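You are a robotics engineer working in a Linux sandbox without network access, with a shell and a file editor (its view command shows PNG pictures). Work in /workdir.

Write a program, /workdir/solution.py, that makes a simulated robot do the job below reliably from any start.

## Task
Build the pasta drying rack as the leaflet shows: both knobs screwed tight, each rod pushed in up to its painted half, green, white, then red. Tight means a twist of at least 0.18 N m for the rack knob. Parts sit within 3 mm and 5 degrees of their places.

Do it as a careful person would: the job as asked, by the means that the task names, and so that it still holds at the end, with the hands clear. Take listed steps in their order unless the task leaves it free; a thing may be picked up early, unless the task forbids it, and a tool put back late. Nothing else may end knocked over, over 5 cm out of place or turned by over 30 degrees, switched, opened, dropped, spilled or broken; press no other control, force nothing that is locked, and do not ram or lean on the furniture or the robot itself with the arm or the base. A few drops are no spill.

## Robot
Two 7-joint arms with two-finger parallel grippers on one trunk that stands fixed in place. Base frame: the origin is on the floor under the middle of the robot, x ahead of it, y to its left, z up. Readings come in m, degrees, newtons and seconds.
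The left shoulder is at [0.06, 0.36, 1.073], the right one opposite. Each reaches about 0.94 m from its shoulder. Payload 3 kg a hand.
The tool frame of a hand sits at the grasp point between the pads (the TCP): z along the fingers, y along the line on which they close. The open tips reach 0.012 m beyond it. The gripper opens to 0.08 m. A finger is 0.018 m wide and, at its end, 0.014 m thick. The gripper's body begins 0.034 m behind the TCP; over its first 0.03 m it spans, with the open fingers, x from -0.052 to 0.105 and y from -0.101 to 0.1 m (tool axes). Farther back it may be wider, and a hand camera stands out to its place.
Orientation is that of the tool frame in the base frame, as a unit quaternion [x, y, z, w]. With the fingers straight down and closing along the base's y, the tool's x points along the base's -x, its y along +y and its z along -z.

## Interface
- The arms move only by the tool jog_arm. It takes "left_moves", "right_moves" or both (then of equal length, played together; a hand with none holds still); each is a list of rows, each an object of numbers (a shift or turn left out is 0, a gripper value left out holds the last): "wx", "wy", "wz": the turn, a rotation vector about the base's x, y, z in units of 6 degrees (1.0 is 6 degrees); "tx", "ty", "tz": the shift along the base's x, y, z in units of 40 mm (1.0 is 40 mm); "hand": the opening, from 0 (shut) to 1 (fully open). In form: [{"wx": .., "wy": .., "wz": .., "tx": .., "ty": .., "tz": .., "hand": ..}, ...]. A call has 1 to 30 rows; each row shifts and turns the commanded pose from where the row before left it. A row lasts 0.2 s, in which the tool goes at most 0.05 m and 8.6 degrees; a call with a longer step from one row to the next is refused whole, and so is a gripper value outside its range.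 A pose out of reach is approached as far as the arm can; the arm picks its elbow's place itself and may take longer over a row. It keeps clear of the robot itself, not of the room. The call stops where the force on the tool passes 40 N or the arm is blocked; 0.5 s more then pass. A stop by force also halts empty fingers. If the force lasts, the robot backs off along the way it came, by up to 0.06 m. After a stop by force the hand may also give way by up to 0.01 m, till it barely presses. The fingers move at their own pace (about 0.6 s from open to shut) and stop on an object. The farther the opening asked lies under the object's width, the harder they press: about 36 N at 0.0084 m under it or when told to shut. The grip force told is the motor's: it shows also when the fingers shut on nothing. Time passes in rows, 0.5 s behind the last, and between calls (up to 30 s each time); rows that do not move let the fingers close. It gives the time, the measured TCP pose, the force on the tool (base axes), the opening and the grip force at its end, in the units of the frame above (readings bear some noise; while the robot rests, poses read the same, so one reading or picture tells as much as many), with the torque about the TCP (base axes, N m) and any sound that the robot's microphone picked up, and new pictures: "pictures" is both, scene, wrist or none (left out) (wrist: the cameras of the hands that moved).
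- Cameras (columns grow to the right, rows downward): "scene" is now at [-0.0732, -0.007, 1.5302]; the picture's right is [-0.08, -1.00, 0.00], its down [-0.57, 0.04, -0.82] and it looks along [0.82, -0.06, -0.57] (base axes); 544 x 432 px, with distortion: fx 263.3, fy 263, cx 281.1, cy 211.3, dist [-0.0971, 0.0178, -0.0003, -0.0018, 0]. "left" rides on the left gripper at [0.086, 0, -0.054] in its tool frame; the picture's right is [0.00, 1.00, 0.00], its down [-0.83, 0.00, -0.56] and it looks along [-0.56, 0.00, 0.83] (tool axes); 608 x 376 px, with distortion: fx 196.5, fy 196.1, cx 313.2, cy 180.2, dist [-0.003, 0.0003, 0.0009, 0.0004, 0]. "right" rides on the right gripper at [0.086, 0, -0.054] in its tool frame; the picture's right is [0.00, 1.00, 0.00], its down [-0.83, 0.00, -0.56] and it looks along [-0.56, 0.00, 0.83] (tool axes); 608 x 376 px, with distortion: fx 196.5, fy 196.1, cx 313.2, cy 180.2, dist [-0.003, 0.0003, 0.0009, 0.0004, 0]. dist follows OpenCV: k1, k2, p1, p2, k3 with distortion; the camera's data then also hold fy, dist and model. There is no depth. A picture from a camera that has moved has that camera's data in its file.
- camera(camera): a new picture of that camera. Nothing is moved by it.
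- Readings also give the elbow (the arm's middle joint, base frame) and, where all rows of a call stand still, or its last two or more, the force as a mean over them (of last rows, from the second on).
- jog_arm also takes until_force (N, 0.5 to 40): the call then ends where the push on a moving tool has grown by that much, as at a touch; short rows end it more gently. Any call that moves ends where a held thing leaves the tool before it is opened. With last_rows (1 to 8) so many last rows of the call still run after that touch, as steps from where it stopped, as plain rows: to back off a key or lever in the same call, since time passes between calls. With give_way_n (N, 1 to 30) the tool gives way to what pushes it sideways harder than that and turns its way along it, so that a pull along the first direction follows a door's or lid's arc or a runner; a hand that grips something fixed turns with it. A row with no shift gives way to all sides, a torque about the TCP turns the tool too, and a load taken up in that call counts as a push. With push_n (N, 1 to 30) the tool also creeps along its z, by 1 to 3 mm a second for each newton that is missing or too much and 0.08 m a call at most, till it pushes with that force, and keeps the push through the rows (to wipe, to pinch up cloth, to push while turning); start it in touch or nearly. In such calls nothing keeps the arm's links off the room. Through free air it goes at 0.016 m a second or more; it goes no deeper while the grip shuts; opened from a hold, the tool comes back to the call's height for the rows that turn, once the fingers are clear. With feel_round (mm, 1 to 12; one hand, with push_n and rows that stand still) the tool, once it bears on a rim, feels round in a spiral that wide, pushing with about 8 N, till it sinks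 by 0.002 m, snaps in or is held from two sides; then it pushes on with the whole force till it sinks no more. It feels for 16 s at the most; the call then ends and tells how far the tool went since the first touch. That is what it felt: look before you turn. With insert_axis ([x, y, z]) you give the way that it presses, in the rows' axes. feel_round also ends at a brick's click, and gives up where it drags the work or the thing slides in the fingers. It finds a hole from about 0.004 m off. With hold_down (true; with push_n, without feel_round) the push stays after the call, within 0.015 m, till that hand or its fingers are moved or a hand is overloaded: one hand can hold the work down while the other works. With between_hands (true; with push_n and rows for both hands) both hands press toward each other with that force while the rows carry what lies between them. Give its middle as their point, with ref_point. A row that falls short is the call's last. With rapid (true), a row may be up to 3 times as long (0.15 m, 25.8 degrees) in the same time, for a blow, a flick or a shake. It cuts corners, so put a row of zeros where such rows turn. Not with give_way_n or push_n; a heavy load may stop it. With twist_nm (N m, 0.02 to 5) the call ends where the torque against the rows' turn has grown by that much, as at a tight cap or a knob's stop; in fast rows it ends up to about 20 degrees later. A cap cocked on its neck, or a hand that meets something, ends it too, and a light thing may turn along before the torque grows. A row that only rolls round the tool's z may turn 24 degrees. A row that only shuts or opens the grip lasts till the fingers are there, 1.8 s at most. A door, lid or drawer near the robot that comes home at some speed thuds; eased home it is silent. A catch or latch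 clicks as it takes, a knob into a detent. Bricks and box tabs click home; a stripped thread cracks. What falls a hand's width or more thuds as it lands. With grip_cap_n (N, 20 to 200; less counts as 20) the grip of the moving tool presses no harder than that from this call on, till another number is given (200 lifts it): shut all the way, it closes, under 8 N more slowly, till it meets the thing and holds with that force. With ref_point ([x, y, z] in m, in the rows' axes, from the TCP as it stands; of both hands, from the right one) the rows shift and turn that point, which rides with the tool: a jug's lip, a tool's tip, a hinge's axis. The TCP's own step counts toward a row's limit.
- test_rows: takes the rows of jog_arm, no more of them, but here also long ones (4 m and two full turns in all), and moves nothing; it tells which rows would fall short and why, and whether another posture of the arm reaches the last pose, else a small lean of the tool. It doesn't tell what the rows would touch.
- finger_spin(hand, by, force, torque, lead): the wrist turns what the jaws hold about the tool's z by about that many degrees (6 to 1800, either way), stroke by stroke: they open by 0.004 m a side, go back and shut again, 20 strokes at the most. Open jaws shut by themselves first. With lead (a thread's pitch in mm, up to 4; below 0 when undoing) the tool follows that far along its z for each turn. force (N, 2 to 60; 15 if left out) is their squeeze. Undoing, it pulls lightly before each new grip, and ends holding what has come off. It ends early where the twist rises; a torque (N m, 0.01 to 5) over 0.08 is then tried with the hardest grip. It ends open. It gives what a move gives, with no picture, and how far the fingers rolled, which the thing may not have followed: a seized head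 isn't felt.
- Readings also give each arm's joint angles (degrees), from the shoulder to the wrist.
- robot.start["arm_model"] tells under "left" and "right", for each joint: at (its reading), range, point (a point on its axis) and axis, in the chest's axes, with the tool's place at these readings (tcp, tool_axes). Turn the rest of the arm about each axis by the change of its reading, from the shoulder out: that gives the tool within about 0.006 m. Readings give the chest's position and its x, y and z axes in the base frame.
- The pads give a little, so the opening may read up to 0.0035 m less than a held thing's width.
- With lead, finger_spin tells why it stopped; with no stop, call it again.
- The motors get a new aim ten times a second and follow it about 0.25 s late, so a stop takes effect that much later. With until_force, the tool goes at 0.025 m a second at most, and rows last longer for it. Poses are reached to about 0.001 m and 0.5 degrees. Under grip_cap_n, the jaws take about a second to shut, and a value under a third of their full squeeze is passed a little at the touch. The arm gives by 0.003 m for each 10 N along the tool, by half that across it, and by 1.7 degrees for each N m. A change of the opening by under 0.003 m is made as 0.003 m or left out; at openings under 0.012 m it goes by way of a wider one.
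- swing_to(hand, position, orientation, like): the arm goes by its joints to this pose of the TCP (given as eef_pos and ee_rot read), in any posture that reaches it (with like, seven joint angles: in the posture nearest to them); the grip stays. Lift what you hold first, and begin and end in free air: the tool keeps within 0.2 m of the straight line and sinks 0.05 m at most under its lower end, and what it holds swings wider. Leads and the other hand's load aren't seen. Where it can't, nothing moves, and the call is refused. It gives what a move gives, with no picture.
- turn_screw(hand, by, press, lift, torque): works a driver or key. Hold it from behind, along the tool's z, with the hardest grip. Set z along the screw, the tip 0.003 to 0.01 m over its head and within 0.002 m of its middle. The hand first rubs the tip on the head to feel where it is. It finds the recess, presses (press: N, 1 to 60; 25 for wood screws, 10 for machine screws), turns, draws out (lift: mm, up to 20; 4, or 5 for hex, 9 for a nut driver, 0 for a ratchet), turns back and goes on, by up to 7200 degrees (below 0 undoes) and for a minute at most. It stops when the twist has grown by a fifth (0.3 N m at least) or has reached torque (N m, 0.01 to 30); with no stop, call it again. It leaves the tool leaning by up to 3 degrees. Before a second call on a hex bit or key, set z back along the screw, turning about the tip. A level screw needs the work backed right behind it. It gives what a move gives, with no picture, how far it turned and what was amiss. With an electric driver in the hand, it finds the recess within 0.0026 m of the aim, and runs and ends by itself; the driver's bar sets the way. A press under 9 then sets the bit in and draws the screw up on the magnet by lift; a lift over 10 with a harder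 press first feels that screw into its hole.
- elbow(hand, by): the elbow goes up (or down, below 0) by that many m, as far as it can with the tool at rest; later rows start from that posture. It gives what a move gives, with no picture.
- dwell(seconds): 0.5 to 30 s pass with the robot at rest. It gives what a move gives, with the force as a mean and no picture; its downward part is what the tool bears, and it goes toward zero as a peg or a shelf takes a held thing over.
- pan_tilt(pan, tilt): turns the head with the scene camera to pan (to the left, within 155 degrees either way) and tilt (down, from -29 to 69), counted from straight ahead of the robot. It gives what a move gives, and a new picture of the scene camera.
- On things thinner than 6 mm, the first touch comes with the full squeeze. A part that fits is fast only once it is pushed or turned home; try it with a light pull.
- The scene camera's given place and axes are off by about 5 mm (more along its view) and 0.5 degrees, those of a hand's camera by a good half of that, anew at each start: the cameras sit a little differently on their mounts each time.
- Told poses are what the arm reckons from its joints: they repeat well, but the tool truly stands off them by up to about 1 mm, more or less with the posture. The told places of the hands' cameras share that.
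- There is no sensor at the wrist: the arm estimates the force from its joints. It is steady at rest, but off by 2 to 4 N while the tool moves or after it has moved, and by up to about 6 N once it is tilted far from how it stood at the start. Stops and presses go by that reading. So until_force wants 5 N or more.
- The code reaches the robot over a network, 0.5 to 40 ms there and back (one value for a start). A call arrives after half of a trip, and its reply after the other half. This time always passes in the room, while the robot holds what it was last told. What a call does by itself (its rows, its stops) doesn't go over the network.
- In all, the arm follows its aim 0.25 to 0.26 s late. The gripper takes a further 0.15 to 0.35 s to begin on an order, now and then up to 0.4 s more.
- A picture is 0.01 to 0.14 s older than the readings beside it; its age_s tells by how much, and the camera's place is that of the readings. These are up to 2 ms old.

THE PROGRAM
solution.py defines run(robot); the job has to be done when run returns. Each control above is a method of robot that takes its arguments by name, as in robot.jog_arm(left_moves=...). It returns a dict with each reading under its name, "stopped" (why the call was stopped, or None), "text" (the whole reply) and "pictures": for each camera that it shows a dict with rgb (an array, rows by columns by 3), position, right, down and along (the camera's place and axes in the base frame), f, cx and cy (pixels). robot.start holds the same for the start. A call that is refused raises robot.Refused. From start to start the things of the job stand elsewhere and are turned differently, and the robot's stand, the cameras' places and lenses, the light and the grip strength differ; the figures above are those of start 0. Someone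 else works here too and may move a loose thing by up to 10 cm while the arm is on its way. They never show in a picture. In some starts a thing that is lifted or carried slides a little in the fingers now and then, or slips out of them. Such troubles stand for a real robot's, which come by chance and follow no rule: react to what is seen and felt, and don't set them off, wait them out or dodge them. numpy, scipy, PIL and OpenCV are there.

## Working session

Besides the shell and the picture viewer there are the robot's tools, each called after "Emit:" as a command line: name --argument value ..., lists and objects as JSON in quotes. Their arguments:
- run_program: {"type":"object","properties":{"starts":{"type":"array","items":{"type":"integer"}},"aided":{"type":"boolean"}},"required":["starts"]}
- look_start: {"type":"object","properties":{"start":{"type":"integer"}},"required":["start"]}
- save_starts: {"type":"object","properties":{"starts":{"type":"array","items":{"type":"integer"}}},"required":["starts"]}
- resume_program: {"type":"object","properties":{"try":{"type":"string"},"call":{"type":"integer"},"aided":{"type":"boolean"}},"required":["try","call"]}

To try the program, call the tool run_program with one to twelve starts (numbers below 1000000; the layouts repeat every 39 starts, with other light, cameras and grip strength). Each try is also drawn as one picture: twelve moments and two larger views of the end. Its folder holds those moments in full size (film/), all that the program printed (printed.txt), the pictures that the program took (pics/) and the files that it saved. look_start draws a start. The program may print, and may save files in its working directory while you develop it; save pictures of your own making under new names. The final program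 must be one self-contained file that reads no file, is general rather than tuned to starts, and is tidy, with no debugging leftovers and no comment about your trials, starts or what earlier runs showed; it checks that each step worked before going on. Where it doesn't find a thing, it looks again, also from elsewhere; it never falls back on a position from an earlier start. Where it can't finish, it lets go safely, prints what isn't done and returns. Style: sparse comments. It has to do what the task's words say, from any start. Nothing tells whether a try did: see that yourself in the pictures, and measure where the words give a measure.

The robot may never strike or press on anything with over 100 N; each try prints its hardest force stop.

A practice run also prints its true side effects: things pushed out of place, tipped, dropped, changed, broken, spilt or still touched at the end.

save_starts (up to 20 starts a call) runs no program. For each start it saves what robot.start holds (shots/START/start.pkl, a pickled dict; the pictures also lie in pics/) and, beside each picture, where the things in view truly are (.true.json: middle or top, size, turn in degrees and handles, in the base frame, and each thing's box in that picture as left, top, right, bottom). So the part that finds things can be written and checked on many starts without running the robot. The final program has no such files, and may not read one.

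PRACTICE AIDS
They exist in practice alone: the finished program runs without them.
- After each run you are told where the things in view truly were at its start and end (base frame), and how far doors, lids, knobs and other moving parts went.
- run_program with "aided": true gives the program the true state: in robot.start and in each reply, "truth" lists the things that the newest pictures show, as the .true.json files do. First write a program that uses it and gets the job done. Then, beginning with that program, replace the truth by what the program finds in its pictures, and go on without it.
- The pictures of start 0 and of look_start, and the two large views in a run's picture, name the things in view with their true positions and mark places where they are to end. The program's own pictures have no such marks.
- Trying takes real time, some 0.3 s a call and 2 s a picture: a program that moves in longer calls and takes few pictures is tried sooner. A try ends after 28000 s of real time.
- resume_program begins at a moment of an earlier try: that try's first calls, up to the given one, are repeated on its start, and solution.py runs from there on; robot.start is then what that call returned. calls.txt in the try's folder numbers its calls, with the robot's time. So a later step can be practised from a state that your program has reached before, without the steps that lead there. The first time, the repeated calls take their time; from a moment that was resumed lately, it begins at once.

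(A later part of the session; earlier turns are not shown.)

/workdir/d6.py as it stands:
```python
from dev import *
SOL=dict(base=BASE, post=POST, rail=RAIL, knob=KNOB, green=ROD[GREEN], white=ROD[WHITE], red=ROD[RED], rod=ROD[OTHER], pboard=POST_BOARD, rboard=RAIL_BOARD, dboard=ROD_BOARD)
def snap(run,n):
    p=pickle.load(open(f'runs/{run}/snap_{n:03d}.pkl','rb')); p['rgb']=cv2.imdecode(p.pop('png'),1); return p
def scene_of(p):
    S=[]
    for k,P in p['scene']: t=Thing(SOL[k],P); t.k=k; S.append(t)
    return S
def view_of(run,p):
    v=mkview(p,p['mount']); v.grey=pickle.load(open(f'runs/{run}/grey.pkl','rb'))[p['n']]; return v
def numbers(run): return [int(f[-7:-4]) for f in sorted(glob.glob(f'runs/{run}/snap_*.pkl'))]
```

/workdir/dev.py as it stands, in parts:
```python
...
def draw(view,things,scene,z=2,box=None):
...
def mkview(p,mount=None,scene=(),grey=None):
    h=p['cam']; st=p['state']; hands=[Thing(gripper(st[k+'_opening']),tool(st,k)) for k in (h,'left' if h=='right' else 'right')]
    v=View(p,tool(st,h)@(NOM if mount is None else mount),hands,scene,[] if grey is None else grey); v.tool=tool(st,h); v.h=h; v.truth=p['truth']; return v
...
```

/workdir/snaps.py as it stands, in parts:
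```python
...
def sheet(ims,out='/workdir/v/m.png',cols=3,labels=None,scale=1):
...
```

Emit:
run_program --starts '[0,7,2,3,9,5,6,16,8,1,10,23]' --aided true

```text
start 0: the program ran to its end; ended at 81 s after 67 calls; force stops 0; side effects: none; picture: runs/019_start0/film.png
truly, at the start (base frame, m): rack post middle [0.739, 0.298, 0.89], turned -90.0 degrees; rack post middle [0.811, 0.298, 0.89], turned -90.0 degrees; rack rail middle [0.682, 0.033, 0.797], turned -90.0 degrees; green drying rod middle [0.715, -0.21, 0.79], turned -91.0 degrees; green drying rod middle [0.712, -0.352, 0.79], turned -91.0 degrees; white drying rod middle [0.715, -0.174, 0.79], turned -91.0 degrees; white drying rod middle [0.714, -0.282, 0.79], turned -91.0 degrees; white drying rod middle [0.712, -0.39, 0.79], turned -91.0 degrees; red drying rod middle [0.714, -0.246, 0.79], turned -91.0 degrees; red drying rod middle [0.713, -0.318, 0.79], turned -91.0 degrees; rack knob middle [0.66, 0.378, 0.807], turned -90.0 degrees; rack knob middle [0.66, 0.298, 0.807], turned -90.0 degrees; rail board middle [0.682, 0.033, 0.771], turned -90.0 degrees; pasta rack base middle [0.82, 0.033, 0.779], turned -90.0 degrees; post board middle [0.735, 0.353, 0.783], turned -90.0 degrees; rod board middle [0.714, -0.281, 0.774], turned -91.0 degrees
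truly, at the end (base frame, m): rack post middle [0.622, 0.241, 0.772], turned 90.0 degrees; rack post middle [0.811, 0.298, 0.89], turned -90.0 degrees; rack rail middle [0.682, 0.033, 0.797], turned -90.0 degrees; green drying rod middle [0.715, -0.21, 0.79], turned -91.0 degrees; green drying rod middle [0.712, -0.352, 0.79], turned -91.0 degrees; white drying rod middle [0.715, -0.174, 0.79], turned -91.0 degrees; white drying rod middle [0.714, -0.282, 0.79], turned -91.0 degrees; white drying rod middle [0.712, -0.39, 0.79], turned -91.0 degrees; red drying rod middle [0.714, -0.246, 0.79], turned -91.0 degrees; red drying rod middle [0.713, -0.318, 0.79], turned -91.0 degrees; rack knob middle [0.66, 0.378, 0.807], turned -90.0 degrees; rack knob middle [0.66, 0.298, 0.807], turned -90.0 degrees; post board middle [0.735, 0.353, 0.783], turned -90.0 degrees; rail board middle [0.682, 0.033, 0.771], turned -90.0 degrees
Trouble: let go on purpose
Trouble: the left arm fell short
Trouble: the left arm fell short
Trouble: the left arm fell short
Trouble: the left arm fell short
post (0.01, 0, 0.075) gave up False

start 7: the program ran to its end; ended at 151 s after 98 calls; force stops 1, the hardest at 95 N; side effects: none; picture: runs/019_start7/film.png
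truly, at the start (base frame, m): rack post middle [0.789, 0.298, 0.89], turned -90.0 degrees; rack post middle [0.861, 0.298, 0.89], turned -90.0 degrees; rack rail middle [0.732, 0.033, 0.797], turned -90.0 degrees; green drying rod middle [0.808, -0.21, 0.79], turned -89.0 degrees; green drying rod middle [0.809, -0.352, 0.79], turned -89.0 degrees; white drying rod middle [0.807, -0.174, 0.79], turned -89.0 degrees; white drying rod middle [0.808, -0.282, 0.79], turned -89.0 degrees; white drying rod middle [0.81, -0.39, 0.79], turned -89.0 degrees; red drying rod middle [0.808, -0.246, 0.79], turned -89.0 degrees; red drying rod middle [0.809, -0.318, 0.79], turned -89.0 degrees; rack knob middle [0.71, 0.378, 0.807], turned -90.0 degrees; rack knob middle [0.71, 0.298, 0.807], turned -90.0 degrees; post board middle [0.785, 0.353, 0.783], turned -90.0 degrees; rod board middle [0.808, -0.281, 0.774], turned -89.0 degrees; rail board middle [0.732, 0.033, 0.771], turned -90.0 degrees
truly, at the end (base frame, m): rack post middle [0.789, 0.298, 0.89], turned -92.0 degrees; rack post middle [0.887, 0.22, 0.772], turned -178.0 degrees; rack rail middle [0.732, 0.033, 0.797], turned -90.0 degrees; green drying rod middle [0.808, -0.21, 0.79], turned -89.0 degrees; green drying rod middle [0.809, -0.352, 0.79], turned -89.0 degrees; white drying rod middle [0.807, -0.174, 0.79], turned -89.0 degrees; white drying rod middle [0.808, -0.282, 0.79], turned -89.0 degrees; white drying rod middle [0.81, -0.39, 0.79], turned -89.0 degrees; red drying rod middle [0.808, -0.246, 0.79], turned -89.0 degrees; red drying rod middle [0.809, -0.318, 0.79], turned -89.0 degrees; rack knob middle [0.71, 0.378, 0.807], turned -90.0 degrees; rack knob middle [0.71, 0.298, 0.807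], turned -90.0 degrees; post board middle [0.785, 0.353, 0.783], turned -90.0 degrees; rail board middle [0.732, 0.033, 0.771], turned -90.0 degrees; pasta rack base middle [0.87, 0.032, 0.779], turned -90.0 degrees; pasta rack leaflet middle [1.096, 0.032, 0.893], turned -90.0 degrees
Trouble: let go on purpose
Trouble: the left arm was stopped
Trouble: a part lies where it cannot be taken
Trouble: a part lies where it cannot be taken
Trouble: a part lies where it cannot be taken
post (-0.03, -0.07, 0.075) gave up False

start 2: the program ran to its end; ended at 255 s after 157 calls; force stops 0; side effects: none; picture: runs/019_start2/film.png
truly, at the start (base frame, m): rack post middle [0.739, 0.498, 0.89], turned -90.0 degrees; rack post middle [0.811, 0.498, 0.89], turned -90.0 degrees; rack rail middle [0.682, 0.233, 0.797], turned -90.0 degrees; green drying rod middle [0.735, -0.016, 0.79], turned -90.0 degrees; green drying rod middle [0.735, -0.158, 0.79], turned -90.0 degrees; white drying rod middle [0.735, 0.02, 0.79], turned -90.0 degrees; white drying rod middle [0.735, -0.088, 0.79], turned -90.0 degrees; white drying rod middle [0.735, -0.196, 0.79], turned -90.0 degrees; red drying rod middle [0.735, -0.052, 0.79], turned -90.0 degrees; red drying rod middle [0.735, -0.124, 0.79], turned -90.0 degrees; rack knob middle [0.66, 0.578, 0.807], turned -90.0 degrees; rack knob middle [0.66, 0.498, 0.807], turned -90.0 degrees; rod board middle [0.735, -0.087, 0.774], turned -90.0 degrees; rail board middle [0.682, 0.233, 0.771], turned -90.0 degrees
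truly, at the end (base frame, m): rack post middle [0.709, 0.338, 0.888], turned -90.0 degrees; rack post middle [0.811, 0.498, 0.89], turned -90.0 degrees; rack rail middle [0.682, 0.233, 0.797], turned -90.0 degrees; green drying rod middle [0.735, -0.016, 0.79], turned -90.0 degrees; green drying rod middle [0.735, -0.158, 0.79], turned -90.0 degrees; white drying rod middle [0.735, 0.02, 0.79], turned -90.0 degrees; white drying rod middle [0.735, -0.088, 0.79], turned -90.0 degrees; white drying rod middle [0.735, -0.196, 0.79], turned -90.0 degrees; red drying rod middle [0.735, -0.052, 0.79], turned -90.0 degrees; red drying rod middle [0.735, -0.124, 0.79], turned -90.0 degrees; rack knob middle [0.66, 0.578, 0.807], turned -90.0 degrees; rack knob middle [0.66, 0.498, 0.807], turned -90.0 degrees; rod board middle [0.735, -0.087, 0.774], turned -90.0 degrees; rail board middle [0.682, 0.233, 0.771], turned -90.0 degrees; pasta rack base middle [0.82, 0.233, 0.779], turned -90.0 degrees; post board middle [0.735, 0.553, 0.783], turned -90.0 degrees
Trouble: let go on purpose
Trouble: a part is lost
Trouble: a part is lost
Trouble: a part lies where it cannot be taken
Trouble: a part lies where it cannot be taken
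post (-0.03, -0.16, 0.1) gave up False

start 3: the program ran to its end; ended at 170 s after 96 calls; force stops 0; side effects: rack knob0 is still touched; picture: runs/019_start3/film.png
truly, at the start (base frame, m): rack post middle [0.739, 0.398, 0.89], turned -90.0 degrees; rack post middle [0.811, 0.398, 0.89], turned -90.0 degrees; rack rail middle [0.682, 0.133, 0.797], turned -90.0 degrees; green drying rod middle [0.731, -0.107, 0.79], turned -90.0 degrees; green drying rod middle [0.731, -0.249, 0.79], turned -90.0 degrees; white drying rod middle [0.731, -0.071, 0.79], turned -90.0 degrees; white drying rod middle [0.731, -0.179, 0.79], turned -90.0 degrees; white drying rod middle [0.731, -0.287, 0.79], turned -90.0 degrees; red drying rod middle [0.731, -0.143, 0.79], turned -90.0 degrees; red drying rod middle [0.731, -0.215, 0.79], turned -90.0 degrees; rack knob middle [0.66, 0.478, 0.807], turned -90.0 degrees; rack knob middle [0.66, 0.398, 0.807], turned -90.0 degrees; rod board middle [0.731, -0.178, 0.774], turned -90.0 degrees; rail board middle [0.682, 0.133, 0.771], turned -90.0 degrees; post board middle [0.735, 0.453, 0.783], turned -90.0 degrees
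truly, at the end (base frame, m): rack rail middle [0.682, 0.133, 0.797], turned -90.0 degrees; green drying rod middle [0.731, -0.107, 0.79], turned -90.0 degrees; green drying rod middle [0.731, -0.249, 0.79], turned -90.0 degrees; white drying rod middle [0.731, -0.071, 0.79], turned -90.0 degrees; white drying rod middle [0.731, -0.179, 0.79], turned -90.0 degrees; white drying rod middle [0.731, -0.287, 0.79], turned -90.0 degrees; red drying rod middle [0.731, -0.143, 0.79], turned -90.0 degrees; red drying rod middle [0.731, -0.215, 0.79], turned -90.0 degrees; rack knob middle [0.588, 0.477, 1.053], turned -71.0 degrees; rack knob middle [0.66, 0.398, 0.807], turned -90.0 degrees; post board middle [0.735, 0.453, 0.783], turned -90.0 degrees
Trouble: let go on purpose
Trouble: the left arm fell short
Trouble: the left arm fell short
Trouble: the left arm fell short
Trouble: the left arm fell short
knob (-0.07, 0, 0.05) gave up False

start 9: the program ran to its end; ended at 115 s after 74 calls; force stops 0; side effects: rack knob1 is still touched; picture: runs/019_start9/film.png
truly, at the start (base frame, m): rack post middle [0.78, 0.345, 0.89], turned -89.0 degrees; rack post middle [0.852, 0.346, 0.89], turned -89.0 degrees; rack rail middle [0.732, 0.083, 0.797], turned -90.0 degrees; green drying rod middle [0.769, -0.158, 0.79], turned -88.0 degrees; green drying rod middle [0.773, -0.3, 0.79], turned -88.0 degrees; white drying rod middle [0.768, -0.122, 0.79], turned -88.0 degrees; white drying rod middle [0.771, -0.23, 0.79], turned -88.0 degrees; white drying rod middle [0.774, -0.338, 0.79], turned -88.0 degrees; red drying rod middle [0.77, -0.194, 0.79], turned -88.0 degrees; red drying rod middle [0.772, -0.266, 0.79], turned -88.0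 degrees; rack knob middle [0.699, 0.423, 0.807], turned -89.0 degrees; rack knob middle [0.701, 0.343, 0.807], turned -89.0 degrees; rail board middle [0.732, 0.083, 0.771], turned -90.0 degrees; rod board middle [0.771, -0.229, 0.774], turned -88.0 degrees; post board middle [0.774, 0.399, 0.783], turned -89.0 degrees; pasta rack base middle [0.87, 0.083, 0.779], turned -90.0 degrees
truly, at the end (base frame, m): rack post middle [0.78, 0.345, 0.89], turned -89.0 degrees; rack post middle [0.852, 0.346, 0.89], turned -89.0 degrees; rack rail middle [0.732, 0.083, 0.797], turned -90.0 degrees; green drying rod middle [0.769, -0.158, 0.79], turned -88.0 degrees; green drying rod middle [0.773, -0.3, 0.79], turned -88.0 degrees; white drying rod middle [0.768, -0.122, 0.79], turned -88.0 degrees; white drying rod middle [0.771, -0.23, 0.79], turned -88.0 degrees; white drying rod middle [0.774, -0.338, 0.79], turned -88.0 degrees; red drying rod middle [0.77, -0.194, 0.79], turned -88.0 degrees; red drying rod middle [0.772, -0.266, 0.79], turned -88.0 degrees; rack knob middle [0.699, 0.423, 0.807], turned -89.0 degrees; rack knob middle [0.481, 0.5, 1.097], turned 129.0 degrees
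Trouble: let go on purpose
Trouble: the left arm fell short
Trouble: the left arm fell short
Trouble: the left arm refused: it found no way there; nothing moved
Trouble: the left arm refused: it found no way there; nothing moved
knob (-0.02, 0.01, 0.04) gave up False

start 5: the program ran to its end; ended at 145 s after 101 calls; force stops 0; side effects: rack knob0 is still touched; picture: runs/019_start5/film.png
truly, at the start (base frame, m): rack post middle [0.739, 0.298, 0.89], turned -90.0 degrees; rack post middle [0.811, 0.298, 0.89], turned -90.0 degrees; rack rail middle [0.682, 0.033, 0.797], turned -90.0 degrees; green drying rod middle [0.706, -0.207, 0.79], turned -91.0 degrees; green drying rod middle [0.702, -0.349, 0.79], turned -91.0 degrees; white drying rod middle [0.707, -0.171, 0.79], turned -91.0 degrees; white drying rod middle [0.704, -0.279, 0.79], turned -91.0 degrees; white drying rod middle [0.701, -0.387, 0.79], turned -91.0 degrees; red drying rod middle [0.705, -0.243, 0.79], turned -91.0 degrees; red drying rod middle [0.703, -0.315, 0.79], turned -91.0 degrees; rack knob middle [0.66, 0.378, 0.807], turned -90.0 degrees; rack knob middle [0.66, 0.298, 0.807], turned -90.0 degrees; rod board middle [0.704, -0.278, 0.774], turned -91.0 degrees; rail board middle [0.682, 0.033, 0.771], turned -90.0 degrees; post board middle [0.735, 0.353, 0.783], turned -90.0 degrees; pasta rack base middle [0.82, 0.033, 0.779], turned -90.0 degrees
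truly, at the end (base frame, m): rack post middle [0.739, 0.298, 0.89], turned -90.0 degrees; rack post middle [0.811, 0.298, 0.89], turned -90.0 degrees; rack rail middle [0.682, 0.033, 0.797], turned -90.0 degrees; green drying rod middle [0.706, -0.207, 0.79], turned -91.0 degrees; green drying rod middle [0.702, -0.349, 0.79], turned -91.0 degrees; white drying rod middle [0.707, -0.171, 0.79], turned -91.0 degrees; white drying rod middle [0.704, -0.279, 0.79], turned -91.0 degrees; white drying rod middle [0.701, -0.387, 0.79], turned -91.0 degrees; red drying rod middle [0.705, -0.243, 0.79], turned -91.0 degrees; red drying rod middle [0.703, -0.315, 0.79], turned -91.0 degrees; rack knob middle [0.659, 0.381, 0.847], turned -128.0 degrees; rack knob middle [0.66, 0.298, 0.807], turned -90.0 degrees; post board middle [0.735, 0.353, 0.783], turned -90.0 degrees; rail board middle [0.682, 0.033, 0.771], turned -90.0 degrees; pasta rack base middle [0.82, 0.033, 0.779], turned -90.0 degrees
Trouble: let go on purpose
Trouble: a part lies where it cannot be taken
Trouble: the left arm fell short
knob (0.02, -0.03, 0.2) recovered

start 6: the program ran to its end; ended at 299 s after 193 calls; force stops 0; side effects: none; picture: runs/019_start6/film.png
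truly, at the start (base frame, m): rack post middle [0.739, 0.348, 0.89], turned -90.0 degrees; rack post middle [0.811, 0.348, 0.89], turned -90.0 degrees; rack rail middle [0.682, 0.083, 0.797], turned -90.0 degrees; green drying rod middle [0.727, -0.164, 0.79], turned -90.0 degrees; green drying rod middle [0.726, -0.306, 0.79], turned -91.0 degrees; white drying rod middle [0.728, -0.128, 0.79], turned -90.0 degrees; white drying rod middle [0.727, -0.236, 0.79], turned -90.0 degrees; white drying rod middle [0.726, -0.344, 0.79], turned -90.0 degrees; red drying rod middle [0.727, -0.2, 0.79], turned -90.0 degrees; red drying rod middle [0.727, -0.272, 0.79], turned -90.0 degrees; rack knob middle [0.66, 0.428, 0.807], turned -90.0 degrees; rack knob middle [0.66, 0.348, 0.807], turned -90.0 degrees; rail board middle [0.682, 0.083, 0.771], turned -90.0 degrees; pasta rack base middle [0.82, 0.083, 0.779], turned -90.0 degrees; post board middle [0.735, 0.403, 0.783], turned -90.0 degrees; pasta rack leaflet middle [1.045, 0.083, 0.893], turned -90.0 degrees
truly, at the end (base frame, m): rack post middle [0.739, 0.348, 0.89], turned -90.0 degrees; rack post middle [0.811, 0.348, 0.89], turned -90.0 degrees; rack rail middle [0.644, 0.156, 0.79], turned -72.0 degrees; green drying rod middle [0.727, -0.164, 0.79], turned -90.0 degrees; green drying rod middle [0.726, -0.306, 0.79], turned -91.0 degrees; white drying rod middle [0.728, -0.128, 0.79], turned -90.0 degrees; white drying rod middle [0.727, -0.236, 0.79], turned -90.0 degrees; white drying rod middle [0.726, -0.344, 0.79], turned -90.0 degrees; red drying rod middle [0.727, -0.2, 0.79], turned -90.0 degrees; red drying rod middle [0.727, -0.272, 0.79], turned -90.0 degrees; rack knob middle [0.66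, 0.428, 0.807], turned -90.0 degrees; rack knob middle [0.66, 0.348, 0.807], turned -90.0 degrees; rod board middle [0.727, -0.235, 0.774], turned -90.0 degrees; post board middle [0.735, 0.403, 0.783], turned -90.0 degrees
Trouble: let go on purpose
Trouble: a part did not stay in its slot
Trouble: a part slipped out of the fingers
Trouble: a part is lost
Trouble: a part is lost
rail (0.06, 0.02, 0.12) gave up False

start 16: the program ran to its end; ended at 114 s after 79 calls; force stops 0; side effects: rack rail is still touched; picture: runs/019_start16/film.png
truly, at the start (base frame, m): rack post middle [0.789, 0.448, 0.89], turned -90.0 degrees; rack post middle [0.861, 0.448, 0.89], turned -90.0 degrees; rack rail middle [0.732, 0.183, 0.797], turned -90.0 degrees; green drying rod middle [0.767, -0.06, 0.79], turned -92.0 degrees; green drying rod middle [0.762, -0.202, 0.79], turned -92.0 degrees; white drying rod middle [0.768, -0.024, 0.79], turned -92.0 degrees; white drying rod middle [0.764, -0.132, 0.79], turned -92.0 degrees; white drying rod middle [0.761, -0.24, 0.79], turned -92.0 degrees; red drying rod middle [0.765, -0.096, 0.79], turned -92.0 degrees; red drying rod middle [0.763, -0.168, 0.79], turned -92.0 degrees; rack knob middle [0.71, 0.528, 0.807], turned -90.0 degrees; rack knob middle [0.71, 0.448, 0.807], turned -90.0 degrees; rail board middle [0.732, 0.183, 0.771], turned -90.0 degrees
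truly, at the end (base frame, m): rack post middle [0.789, 0.448, 0.89], turned -90.0 degrees; rack rail middle [0.731, 0.182, 0.837], turned -90.0 degrees; green drying rod middle [0.767, -0.06, 0.79], turned -92.0 degrees; green drying rod middle [0.762, -0.202, 0.79], turned -92.0 degrees; white drying rod middle [0.768, -0.024, 0.79], turned -92.0 degrees; white drying rod middle [0.764, -0.132, 0.79], turned -92.0 degrees; white drying rod middle [0.761, -0.24, 0.79], turned -92.0 degrees; red drying rod middle [0.765, -0.096, 0.79], turned -92.0 degrees; red drying rod middle [0.763, -0.168, 0.79], turned -92.0 degrees; rack knob middle [0.71, 0.528, 0.807], turned -90.0 degrees; rack knob middle [0.71, 0.448, 0.807], turned -90.0 degrees; rail board middle [0.731, 0.183, 0.771], turned -90.0 degrees; pasta rack base middle [0.87, 0.183, 0.779], turned -90.0 degrees; post board middle [0.785, 0.503, 0.783], turned -90.0 degrees; rod board middle [0.764, -0.131, 0.774], turned -92.0 degrees; pasta rack leaflet middle [1.095, 0.183, 0.893], turned -90.0 degrees
Trouble: let go on purpose
rail (-0.05, 0, 0.06) recovered

start 8: the program ran to its end; ended at 116 s after 80 calls; force stops 0; side effects: none; picture: runs/019_start8/film.png
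truly, at the start (base frame, m): rack post middle [0.739, 0.298, 0.89], turned -90.0 degrees; rack post middle [0.811, 0.298, 0.89], turned -90.0 degrees; rack rail middle [0.682, 0.033, 0.797], turned -90.0 degrees; green drying rod middle [0.735, -0.216, 0.79], turned -90.0 degrees; green drying rod middle [0.735, -0.358, 0.79], turned -90.0 degrees; white drying rod middle [0.735, -0.18, 0.79], turned -90.0 degrees; white drying rod middle [0.735, -0.288, 0.79], turned -90.0 degrees; white drying rod middle [0.735, -0.396, 0.79], turned -90.0 degrees; red drying rod middle [0.735, -0.252, 0.79], turned -90.0 degrees; red drying rod middle [0.735, -0.324, 0.79], turned -90.0 degrees; rack knob middle [0.66, 0.378, 0.807], turned -90.0 degrees; rack knob middle [0.66, 0.298, 0.807], turned -90.0 degrees; rail board middle [0.682, 0.033, 0.771], turned -90.0 degrees; rod board middle [0.735, -0.287, 0.774], turned -90.0 degrees; post board middle [0.735, 0.353, 0.783], turned -90.0 degrees; pasta rack base middle [0.82, 0.033, 0.779], turned -90.0 degrees
truly, at the end (base frame, m): rack post middle [0.739, 0.298, 0.89], turned -90.0 degrees; rack post middle [0.811, 0.298, 0.89], turned -90.0 degrees; rack rail middle [0.682, 0.033, 0.797], turned -90.0 degrees; green drying rod middle [0.734, -0.206, 0.785], turned -84.0 degrees; green drying rod middle [0.735, -0.358, 0.79], turned -90.0 degrees; white drying rod middle [0.735, -0.181, 0.79], turned -90.0 degrees; white drying rod middle [0.735, -0.289, 0.79], turned -90.0 degrees; white drying rod middle [0.735, -0.397, 0.79], turned -90.0 degrees; red drying rod middle [0.735, -0.253, 0.79], turned -90.0 degrees; red drying rod middle [0.735, -0.325, 0.79], turned -90.0 degrees; rack knob middle [0.66, 0.378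, 0.807], turned -90.0 degrees; rack knob middle [0.66, 0.298, 0.807], turned -90.0 degrees; rod board middle [0.735, -0.287, 0.774], turned -90.0 degrees; rail board middle [0.682, 0.033, 0.771], turned -90.0 degrees; post board middle [0.735, 0.353, 0.783], turned -90.0 degrees
Trouble: let go on purpose
Trouble: a part lies where it cannot be taken
Trouble: a part lies where it cannot be taken
Trouble: a part lies where it cannot be taken
Trouble: a part lies where it cannot be taken
rod (0, 0, 0.15) gave up False

start 1: the program ran to its end; ended at 116 s after 78 calls; force stops 0; side effects: rack rod3 is still touched; picture: runs/019_start1/film.png
truly, at the start (base frame, m): rack post middle [0.739, 0.298, 0.89], turned -90.0 degrees; rack post middle [0.811, 0.298, 0.89], turned -90.0 degrees; rack rail middle [0.682, 0.033, 0.797], turned -90.0 degrees; green drying rod middle [0.727, -0.205, 0.79], turned -89.0 degrees; green drying rod middle [0.729, -0.346, 0.79], turned -89.0 degrees; white drying rod middle [0.727, -0.169, 0.79], turned -89.0 degrees; white drying rod middle [0.728, -0.277, 0.79], turned -89.0 degrees; white drying rod middle [0.73, -0.385, 0.79], turned -89.0 degrees; red drying rod middle [0.728, -0.241, 0.79], turned -89.0 degrees; red drying rod middle [0.729, -0.313, 0.79], turned -89.0 degrees; rack knob middle [0.66, 0.378, 0.807], turned -90.0 degrees; rack knob middle [0.66, 0.298, 0.807], turned -90.0 degrees; post board middle [0.735, 0.353, 0.783], turned -90.0 degrees; rail board middle [0.682, 0.033, 0.771], turned -90.0 degrees; pasta rack base middle [0.82, 0.033, 0.779], turned -90.0 degrees; rod board middle [0.728, -0.276, 0.774], turned -89.0 degrees
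truly, at the end (base frame, m): rack post middle [0.739, 0.298, 0.89], turned -90.0 degrees; rack post middle [0.811, 0.298, 0.89], turned -90.0 degrees; rack rail middle [0.682, 0.033, 0.797], turned -90.0 degrees; green drying rod middle [0.727, -0.205, 0.79], turned -89.0 degrees; green drying rod middle [0.729, -0.347, 0.79], turned -89.0 degrees; white drying rod middle [0.727, -0.169, 0.79], turned -89.0 degrees; white drying rod middle [0.73, -0.276, 0.83], turned -89.0 degrees; white drying rod middle [0.73, -0.385, 0.79], turned -89.0 degrees; red drying rod middle [0.728, -0.241, 0.79], turned -89.0 degrees; red drying rod middle [0.729, -0.313, 0.79], turned -89.0 degrees; rack knob middle [0.66, 0.378, 0.807], turned -90.0 degrees; rack knob middle [0.66, 0.298, 0.807], turned -90.0 degrees; rod board middle [0.728, -0.276, 0.774], turned -89.0 degrees; rail board middle [0.682, 0.033, 0.771], turned -90.0 degrees; pasta rack base middle [0.82, 0.033, 0.779], turned -90.0 degrees; post board middle [0.735, 0.353, 0.783], turned -90.0 degrees
Trouble: let go on purpose
rod (-0.04, 0.0, 0.06) recovered

start 10: the program ran to its end; ended at 120 s after 79 calls; force stops 0; side effects: rack rod5 is still touched; picture: runs/019_start10/film.png
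truly, at the start (base frame, m): rack post middle [0.739, 0.398, 0.89], turned -90.0 degrees; rack post middle [0.811, 0.398, 0.89], turned -90.0 degrees; rack rail middle [0.682, 0.133, 0.797], turned -90.0 degrees; green drying rod middle [0.735, -0.116, 0.79], turned -90.0 degrees; green drying rod middle [0.735, -0.258, 0.79], turned -90.0 degrees; white drying rod middle [0.735, -0.08, 0.79], turned -90.0 degrees; white drying rod middle [0.735, -0.188, 0.79], turned -90.0 degrees; white drying rod middle [0.735, -0.296, 0.79], turned -90.0 degrees; red drying rod middle [0.735, -0.152, 0.79], turned -90.0 degrees; red drying rod middle [0.735, -0.224, 0.79], turned -90.0 degrees; rack knob middle [0.66, 0.478, 0.807], turned -90.0 degrees; rack knob middle [0.66, 0.398, 0.807], turned -90.0 degrees; rail board middle [0.682, 0.133, 0.771], turned -90.0 degrees; rod board middle [0.735, -0.187, 0.774], turned -90.0 degrees
truly, at the end (base frame, m): rack post middle [0.739, 0.398, 0.89], turned -90.0 degrees; rack post middle [0.811, 0.398, 0.89], turned -90.0 degrees; rack rail middle [0.682, 0.133, 0.797], turned -90.0 degrees; green drying rod middle [0.735, -0.117, 0.79], turned -90.0 degrees; green drying rod middle [0.735, -0.258, 0.79], turned -90.0 degrees; white drying rod middle [0.735, -0.081, 0.79], turned -90.0 degrees; white drying rod middle [0.735, -0.189, 0.79], turned -90.0 degrees; white drying rod middle [0.735, -0.297, 0.79], turned -90.0 degrees; red drying rod middle [0.736, -0.152, 0.83], turned -90.0 degrees; red drying rod middle [0.735, -0.225, 0.79], turned -90.0 degrees; rack knob middle [0.66, 0.478, 0.807], turned -90.0 degrees; rack knob middle [0.66, 0.398, 0.807], turned -90.0 degrees; rod board middle [0.735, -0.188, 0.774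], turned -90.0 degrees; rail board middle [0.682, 0.133, 0.771], turned -90.0 degrees; pasta rack base middle [0.82, 0.133, 0.779], turned -90.0 degrees; post board middle [0.735, 0.453, 0.783], turned -90.0 degrees
Trouble: let go on purpose
rod (-0.09, 0.0, 0.14) recovered

start 23: the program ran to its end; ended at 124 s after 78 calls; force stops 0; side effects: rack rod2 is still touched; picture: runs/019_start23/film.png
truly, at the start (base frame, m): rack post middle [0.789, 0.398, 0.89], turned -90.0 degrees; rack post middle [0.861, 0.398, 0.89], turned -90.0 degrees; rack rail middle [0.732, 0.133, 0.797], turned -90.0 degrees; green drying rod middle [0.785, -0.116, 0.79], turned -90.0 degrees; green drying rod middle [0.785, -0.258, 0.79], turned -90.0 degrees; white drying rod middle [0.785, -0.08, 0.79], turned -90.0 degrees; white drying rod middle [0.785, -0.188, 0.79], turned -90.0 degrees; white drying rod middle [0.785, -0.296, 0.79], turned -90.0 degrees; red drying rod middle [0.785, -0.152, 0.79], turned -90.0 degrees; red drying rod middle [0.785, -0.224, 0.79], turned -90.0 degrees; rack knob middle [0.71, 0.478, 0.807], turned -90.0 degrees; rack knob middle [0.71, 0.398, 0.807], turned -90.0 degrees; rail board middle [0.732, 0.133, 0.771], turned -90.0 degrees; post board middle [0.785, 0.453, 0.783], turned -90.0 degrees; rod board middle [0.785, -0.187, 0.774], turned -90.0 degrees
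truly, at the end (base frame, m): rack post middle [0.861, 0.398, 0.89], turned -90.0 degrees; rack rail middle [0.732, 0.133, 0.797], turned -90.0 degrees; green drying rod middle [0.785, -0.117, 0.79], turned -90.0 degrees; green drying rod middle [0.785, -0.258, 0.79], turned -90.0 degrees; white drying rod middle [0.785, -0.08, 0.83], turned -90.0 degrees; white drying rod middle [0.785, -0.189, 0.79], turned -90.0 degrees; white drying rod middle [0.785, -0.297, 0.79], turned -90.0 degrees; red drying rod middle [0.785, -0.153, 0.79], turned -90.0 degrees; red drying rod middle [0.785, -0.225, 0.79], turned -90.0 degrees; rod board middle [0.785, -0.188, 0.774], turned -90.0 degrees; rail board middle [0.732, 0.133, 0.771], turned -90.0 degrees; pasta rack base middle [0.87, 0.133, 0.779], turned -90.0 degrees; pasta rack leaflet middle [1.103, 0.133, 0.893], turned -90.0 degrees
Trouble: let go on purpose
rod (-0.09, 0.06, 0.16) recovered
```

```bash
cd /workdir; for s in 0 7 3 9; do echo == $s; grep -v "fit \|look left\|look right" runs/019_start$s/log.txt | awk '/on purpose/{f=1;next} f{print} /FAILED/{if(f)exit}' | tail -4 | cut -c1-260; done
```

```text
== 0
40 t51 l seek/look_down [658.1 355.3 1081.1] e [1.2 -0.2 1.1] [0.1 -0.0 -0.1] F [0 -1 0] Tz 0.03 o8.1 q [5 8 -5 106 1 65 -35] 
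43 t54 l seek/look_down [657.6 241.5 1080.9] e [0.7 0.7 0.9] [-0.0 0.1 0.4] F [0 -0 -1] Tz -0.03 o8.1 q [15 10 -4 104 1 66 46] 
46 t63 l drop_build/retrieve [535.2 243.5 1057.4] e [11.1 1.8 0.8] [3.7 1.2 -16.7] F [2 -0 -0] Tz 0.09 o16.1 q [-56 -58 71 149 88 42 119] left hand out of reach, approached as far as the arm can: row 17 (row 17: joint 7 at its end (1 is at the shoulder); short
FAILED the left arm fell short
== 7
53 t80 l drop_build/retrieve [719.7 248.6 1249.0] e [-2.0 1.5 -1.4] [0.3 -0.0 3.1] F [0 1 -2] Tz 0.02 o7.7 q [2 43 14 27 -2 117 -124] 
54 t85 l retrieve/lay_back [765.0 307.8 1249.9] e [-2.3 2.3 -0.7] [-0.1 0.1 3.0] F [1 -2 -1] Tz 0.12 o7.7 q [5 25 -1 60 -1 85 8] 
55 t86 l retrieve/lay_back [811.1 304.5 1180.0] e [-50.0 7.6 143.8] [0.1 -0.8 3.1] F [2 1 -1] Tz 0.15 o7.7 q [5 33 -1 58 -1 78 8] stops so far: 1, the hardest at 95 N | stopped in row 4 (left hand): the force on the tool passed its limit at 95 N (the readings 
FAILED the left arm was stopped
== 3
40 t52 l seek/look_down [577.2 536.2 1080.4] e [0.6 0.3 0.4] [-0.1 0.0 -0.0] F [0 1 -0] Tz 0.11 o7.9 q [-10 -1 -9 118 -0 63 -54] 
43 t55 l seek/look_down [576.4 421.7 1080.4] e [-0.2 0.5 0.4] [0.1 -0.1 0.2] F [2 1 2] Tz 0.1 o7.9 q [-6 -5 -1 123 -0 62 29] 
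46 t67 l drop_build/retrieve [587.0 474.4 1053.7] e [-1.1 -2.8 1.3] [0.3 0.1 -5.9] F [-1 -1 0] Tz 0.02 o40.0 q [-125 -98 62 118 88 117 119] left hand out of reach, approached as far as the arm can: row 19 (row 19: joint 2, 7 at its end (1 is at the shoulder); 
FAILED the left arm fell short
== 9
40 t53 l seek/look_down [618.8 399.7 1080.1] e [1.1 -0.5 0.1] [-0.1 0.0 0.1] F [2 0 -1] Tz -0.03 o8.2 q [-8 2 4 115 0 63 -39] 
43 t57 l seek/look_down [618.0 285.5 1080.4] e [0.3 -0.0 0.4] [-0.1 -0.1 -0.2] F [2 1 -1] Tz -0.13 o8.2 q [-1 2 9 114 -0 63 43] 
46 t67 l drop_build/retrieve [678.4 352.3 1087.2] e [-2.3 -0.2 0.5] [0.0 0.2 13.6] F [1 -2 0] Tz 0.06 o40.2 q [55 91 -119 93 87 119 118] left hand out of reach, approached as far as the arm can: row 16 (row 16: joint 7 at its end (1 is at the shoulder); short 
FAILED the left arm fell short
```

```bash
cd /workdir; grep -v "look left\|look right" runs/019_start7/log.txt | awk '/drop_build\/retrieve/{f=1} f{print} /FAILED the/{if(f)exit}' | cut -c1-150 | head -14; export OMP_NUM_THREADS=1; cat > r7.py <<'EOF'
from d6 import *
ims=[];L=[]
for a in sys.argv[1:]:
    run,n=a.split(':'); p=snap(run,int(n)); v=mkview(p,p['mount']); S=scene_of(p); ims.append(draw(v,S,S,z=1)); L.append(a)
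sheet(ims,cols=2,labels=L)
EOF
ls runs/019_start7/snap_04* runs/019_start7/snap_05* | tr '\n' ' ' | sed 's/runs.019_start7.//g'
```

```text
46 t69 l drop_build/retrieve [721.7 248.8 1250.1] e [0.0 1.7 -0.3] [0.0 -0.1 0.1] F [-0 -1 0] Tz 0.1 o16.0 q [2 24 7 59 7 95 -81] 
47 t72 l retrieve/pick [831.8 229.8 1031.1] e [0.1 1.4 0.7] [0.0 -0.0 0.3] F [-0 -1 -0] Tz 0.1 o16.0 q [4 51 7 47 5 80 -83] 
      fit 0.0s 1.00 post d2.0 err[-0.6 1.0 1.6] 0.4
50 t75 l retrieve/pick [832.2 229.3 971.6] e [0.4 1.3 -0.1] [0.2 -0.1 0.1] F [-0 -1 -0] Tz 0.21 o16.0 q [4 52 7 55 5 72 -84] 
51 t76 l retrieve/pick [832.2 229.2 971.7] e [0.4 1.2 0.0] [0.1 -0.2 0.1] F [-0 -1 -0] Tz 0.21 o7.7 q [4 52 7 55 5 72 -84] 
52 t78 l drop_build/retrieve [832.4 229.5 1031.8] e [0.6 1.5 0.1] [0.2 -0.1 0.1] F [1 -0 -2] Tz 0.12 o7.7 q [4 52 7 47 5 81 -82] 
53 t80 l drop_build/retrieve [719.7 248.6 1249.0] e [-2.0 1.5 -1.4] [0.3 -0.0 3.1] F [0 1 -2] Tz 0.02 o7.7 q [2 43 14 27 -2 117 -124] 
54 t85 l retrieve/lay_back [765.0 307.8 1249.9] e [-2.3 2.3 -0.7] [-0.1 0.1 3.0] F [1 -2 -1] Tz 0.12 o7.7 q [5 25 -1 60 -1 85 8] 
55 t86 l retrieve/lay_back [811.1 304.5 1180.0] e [-50.0 7.6 143.8] [0.1 -0.8 3.1] F [2 1 -1] Tz 0.15 o7.7 q [5 33 -1 58 -1 78 8] stops so far: 1, the
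FAILED the left arm was stopped
snap_042.pkl snap_045.pkl snap_049.pkl ls: cannot access 'runs/019_start7/snap_05*': No such file or directory
```

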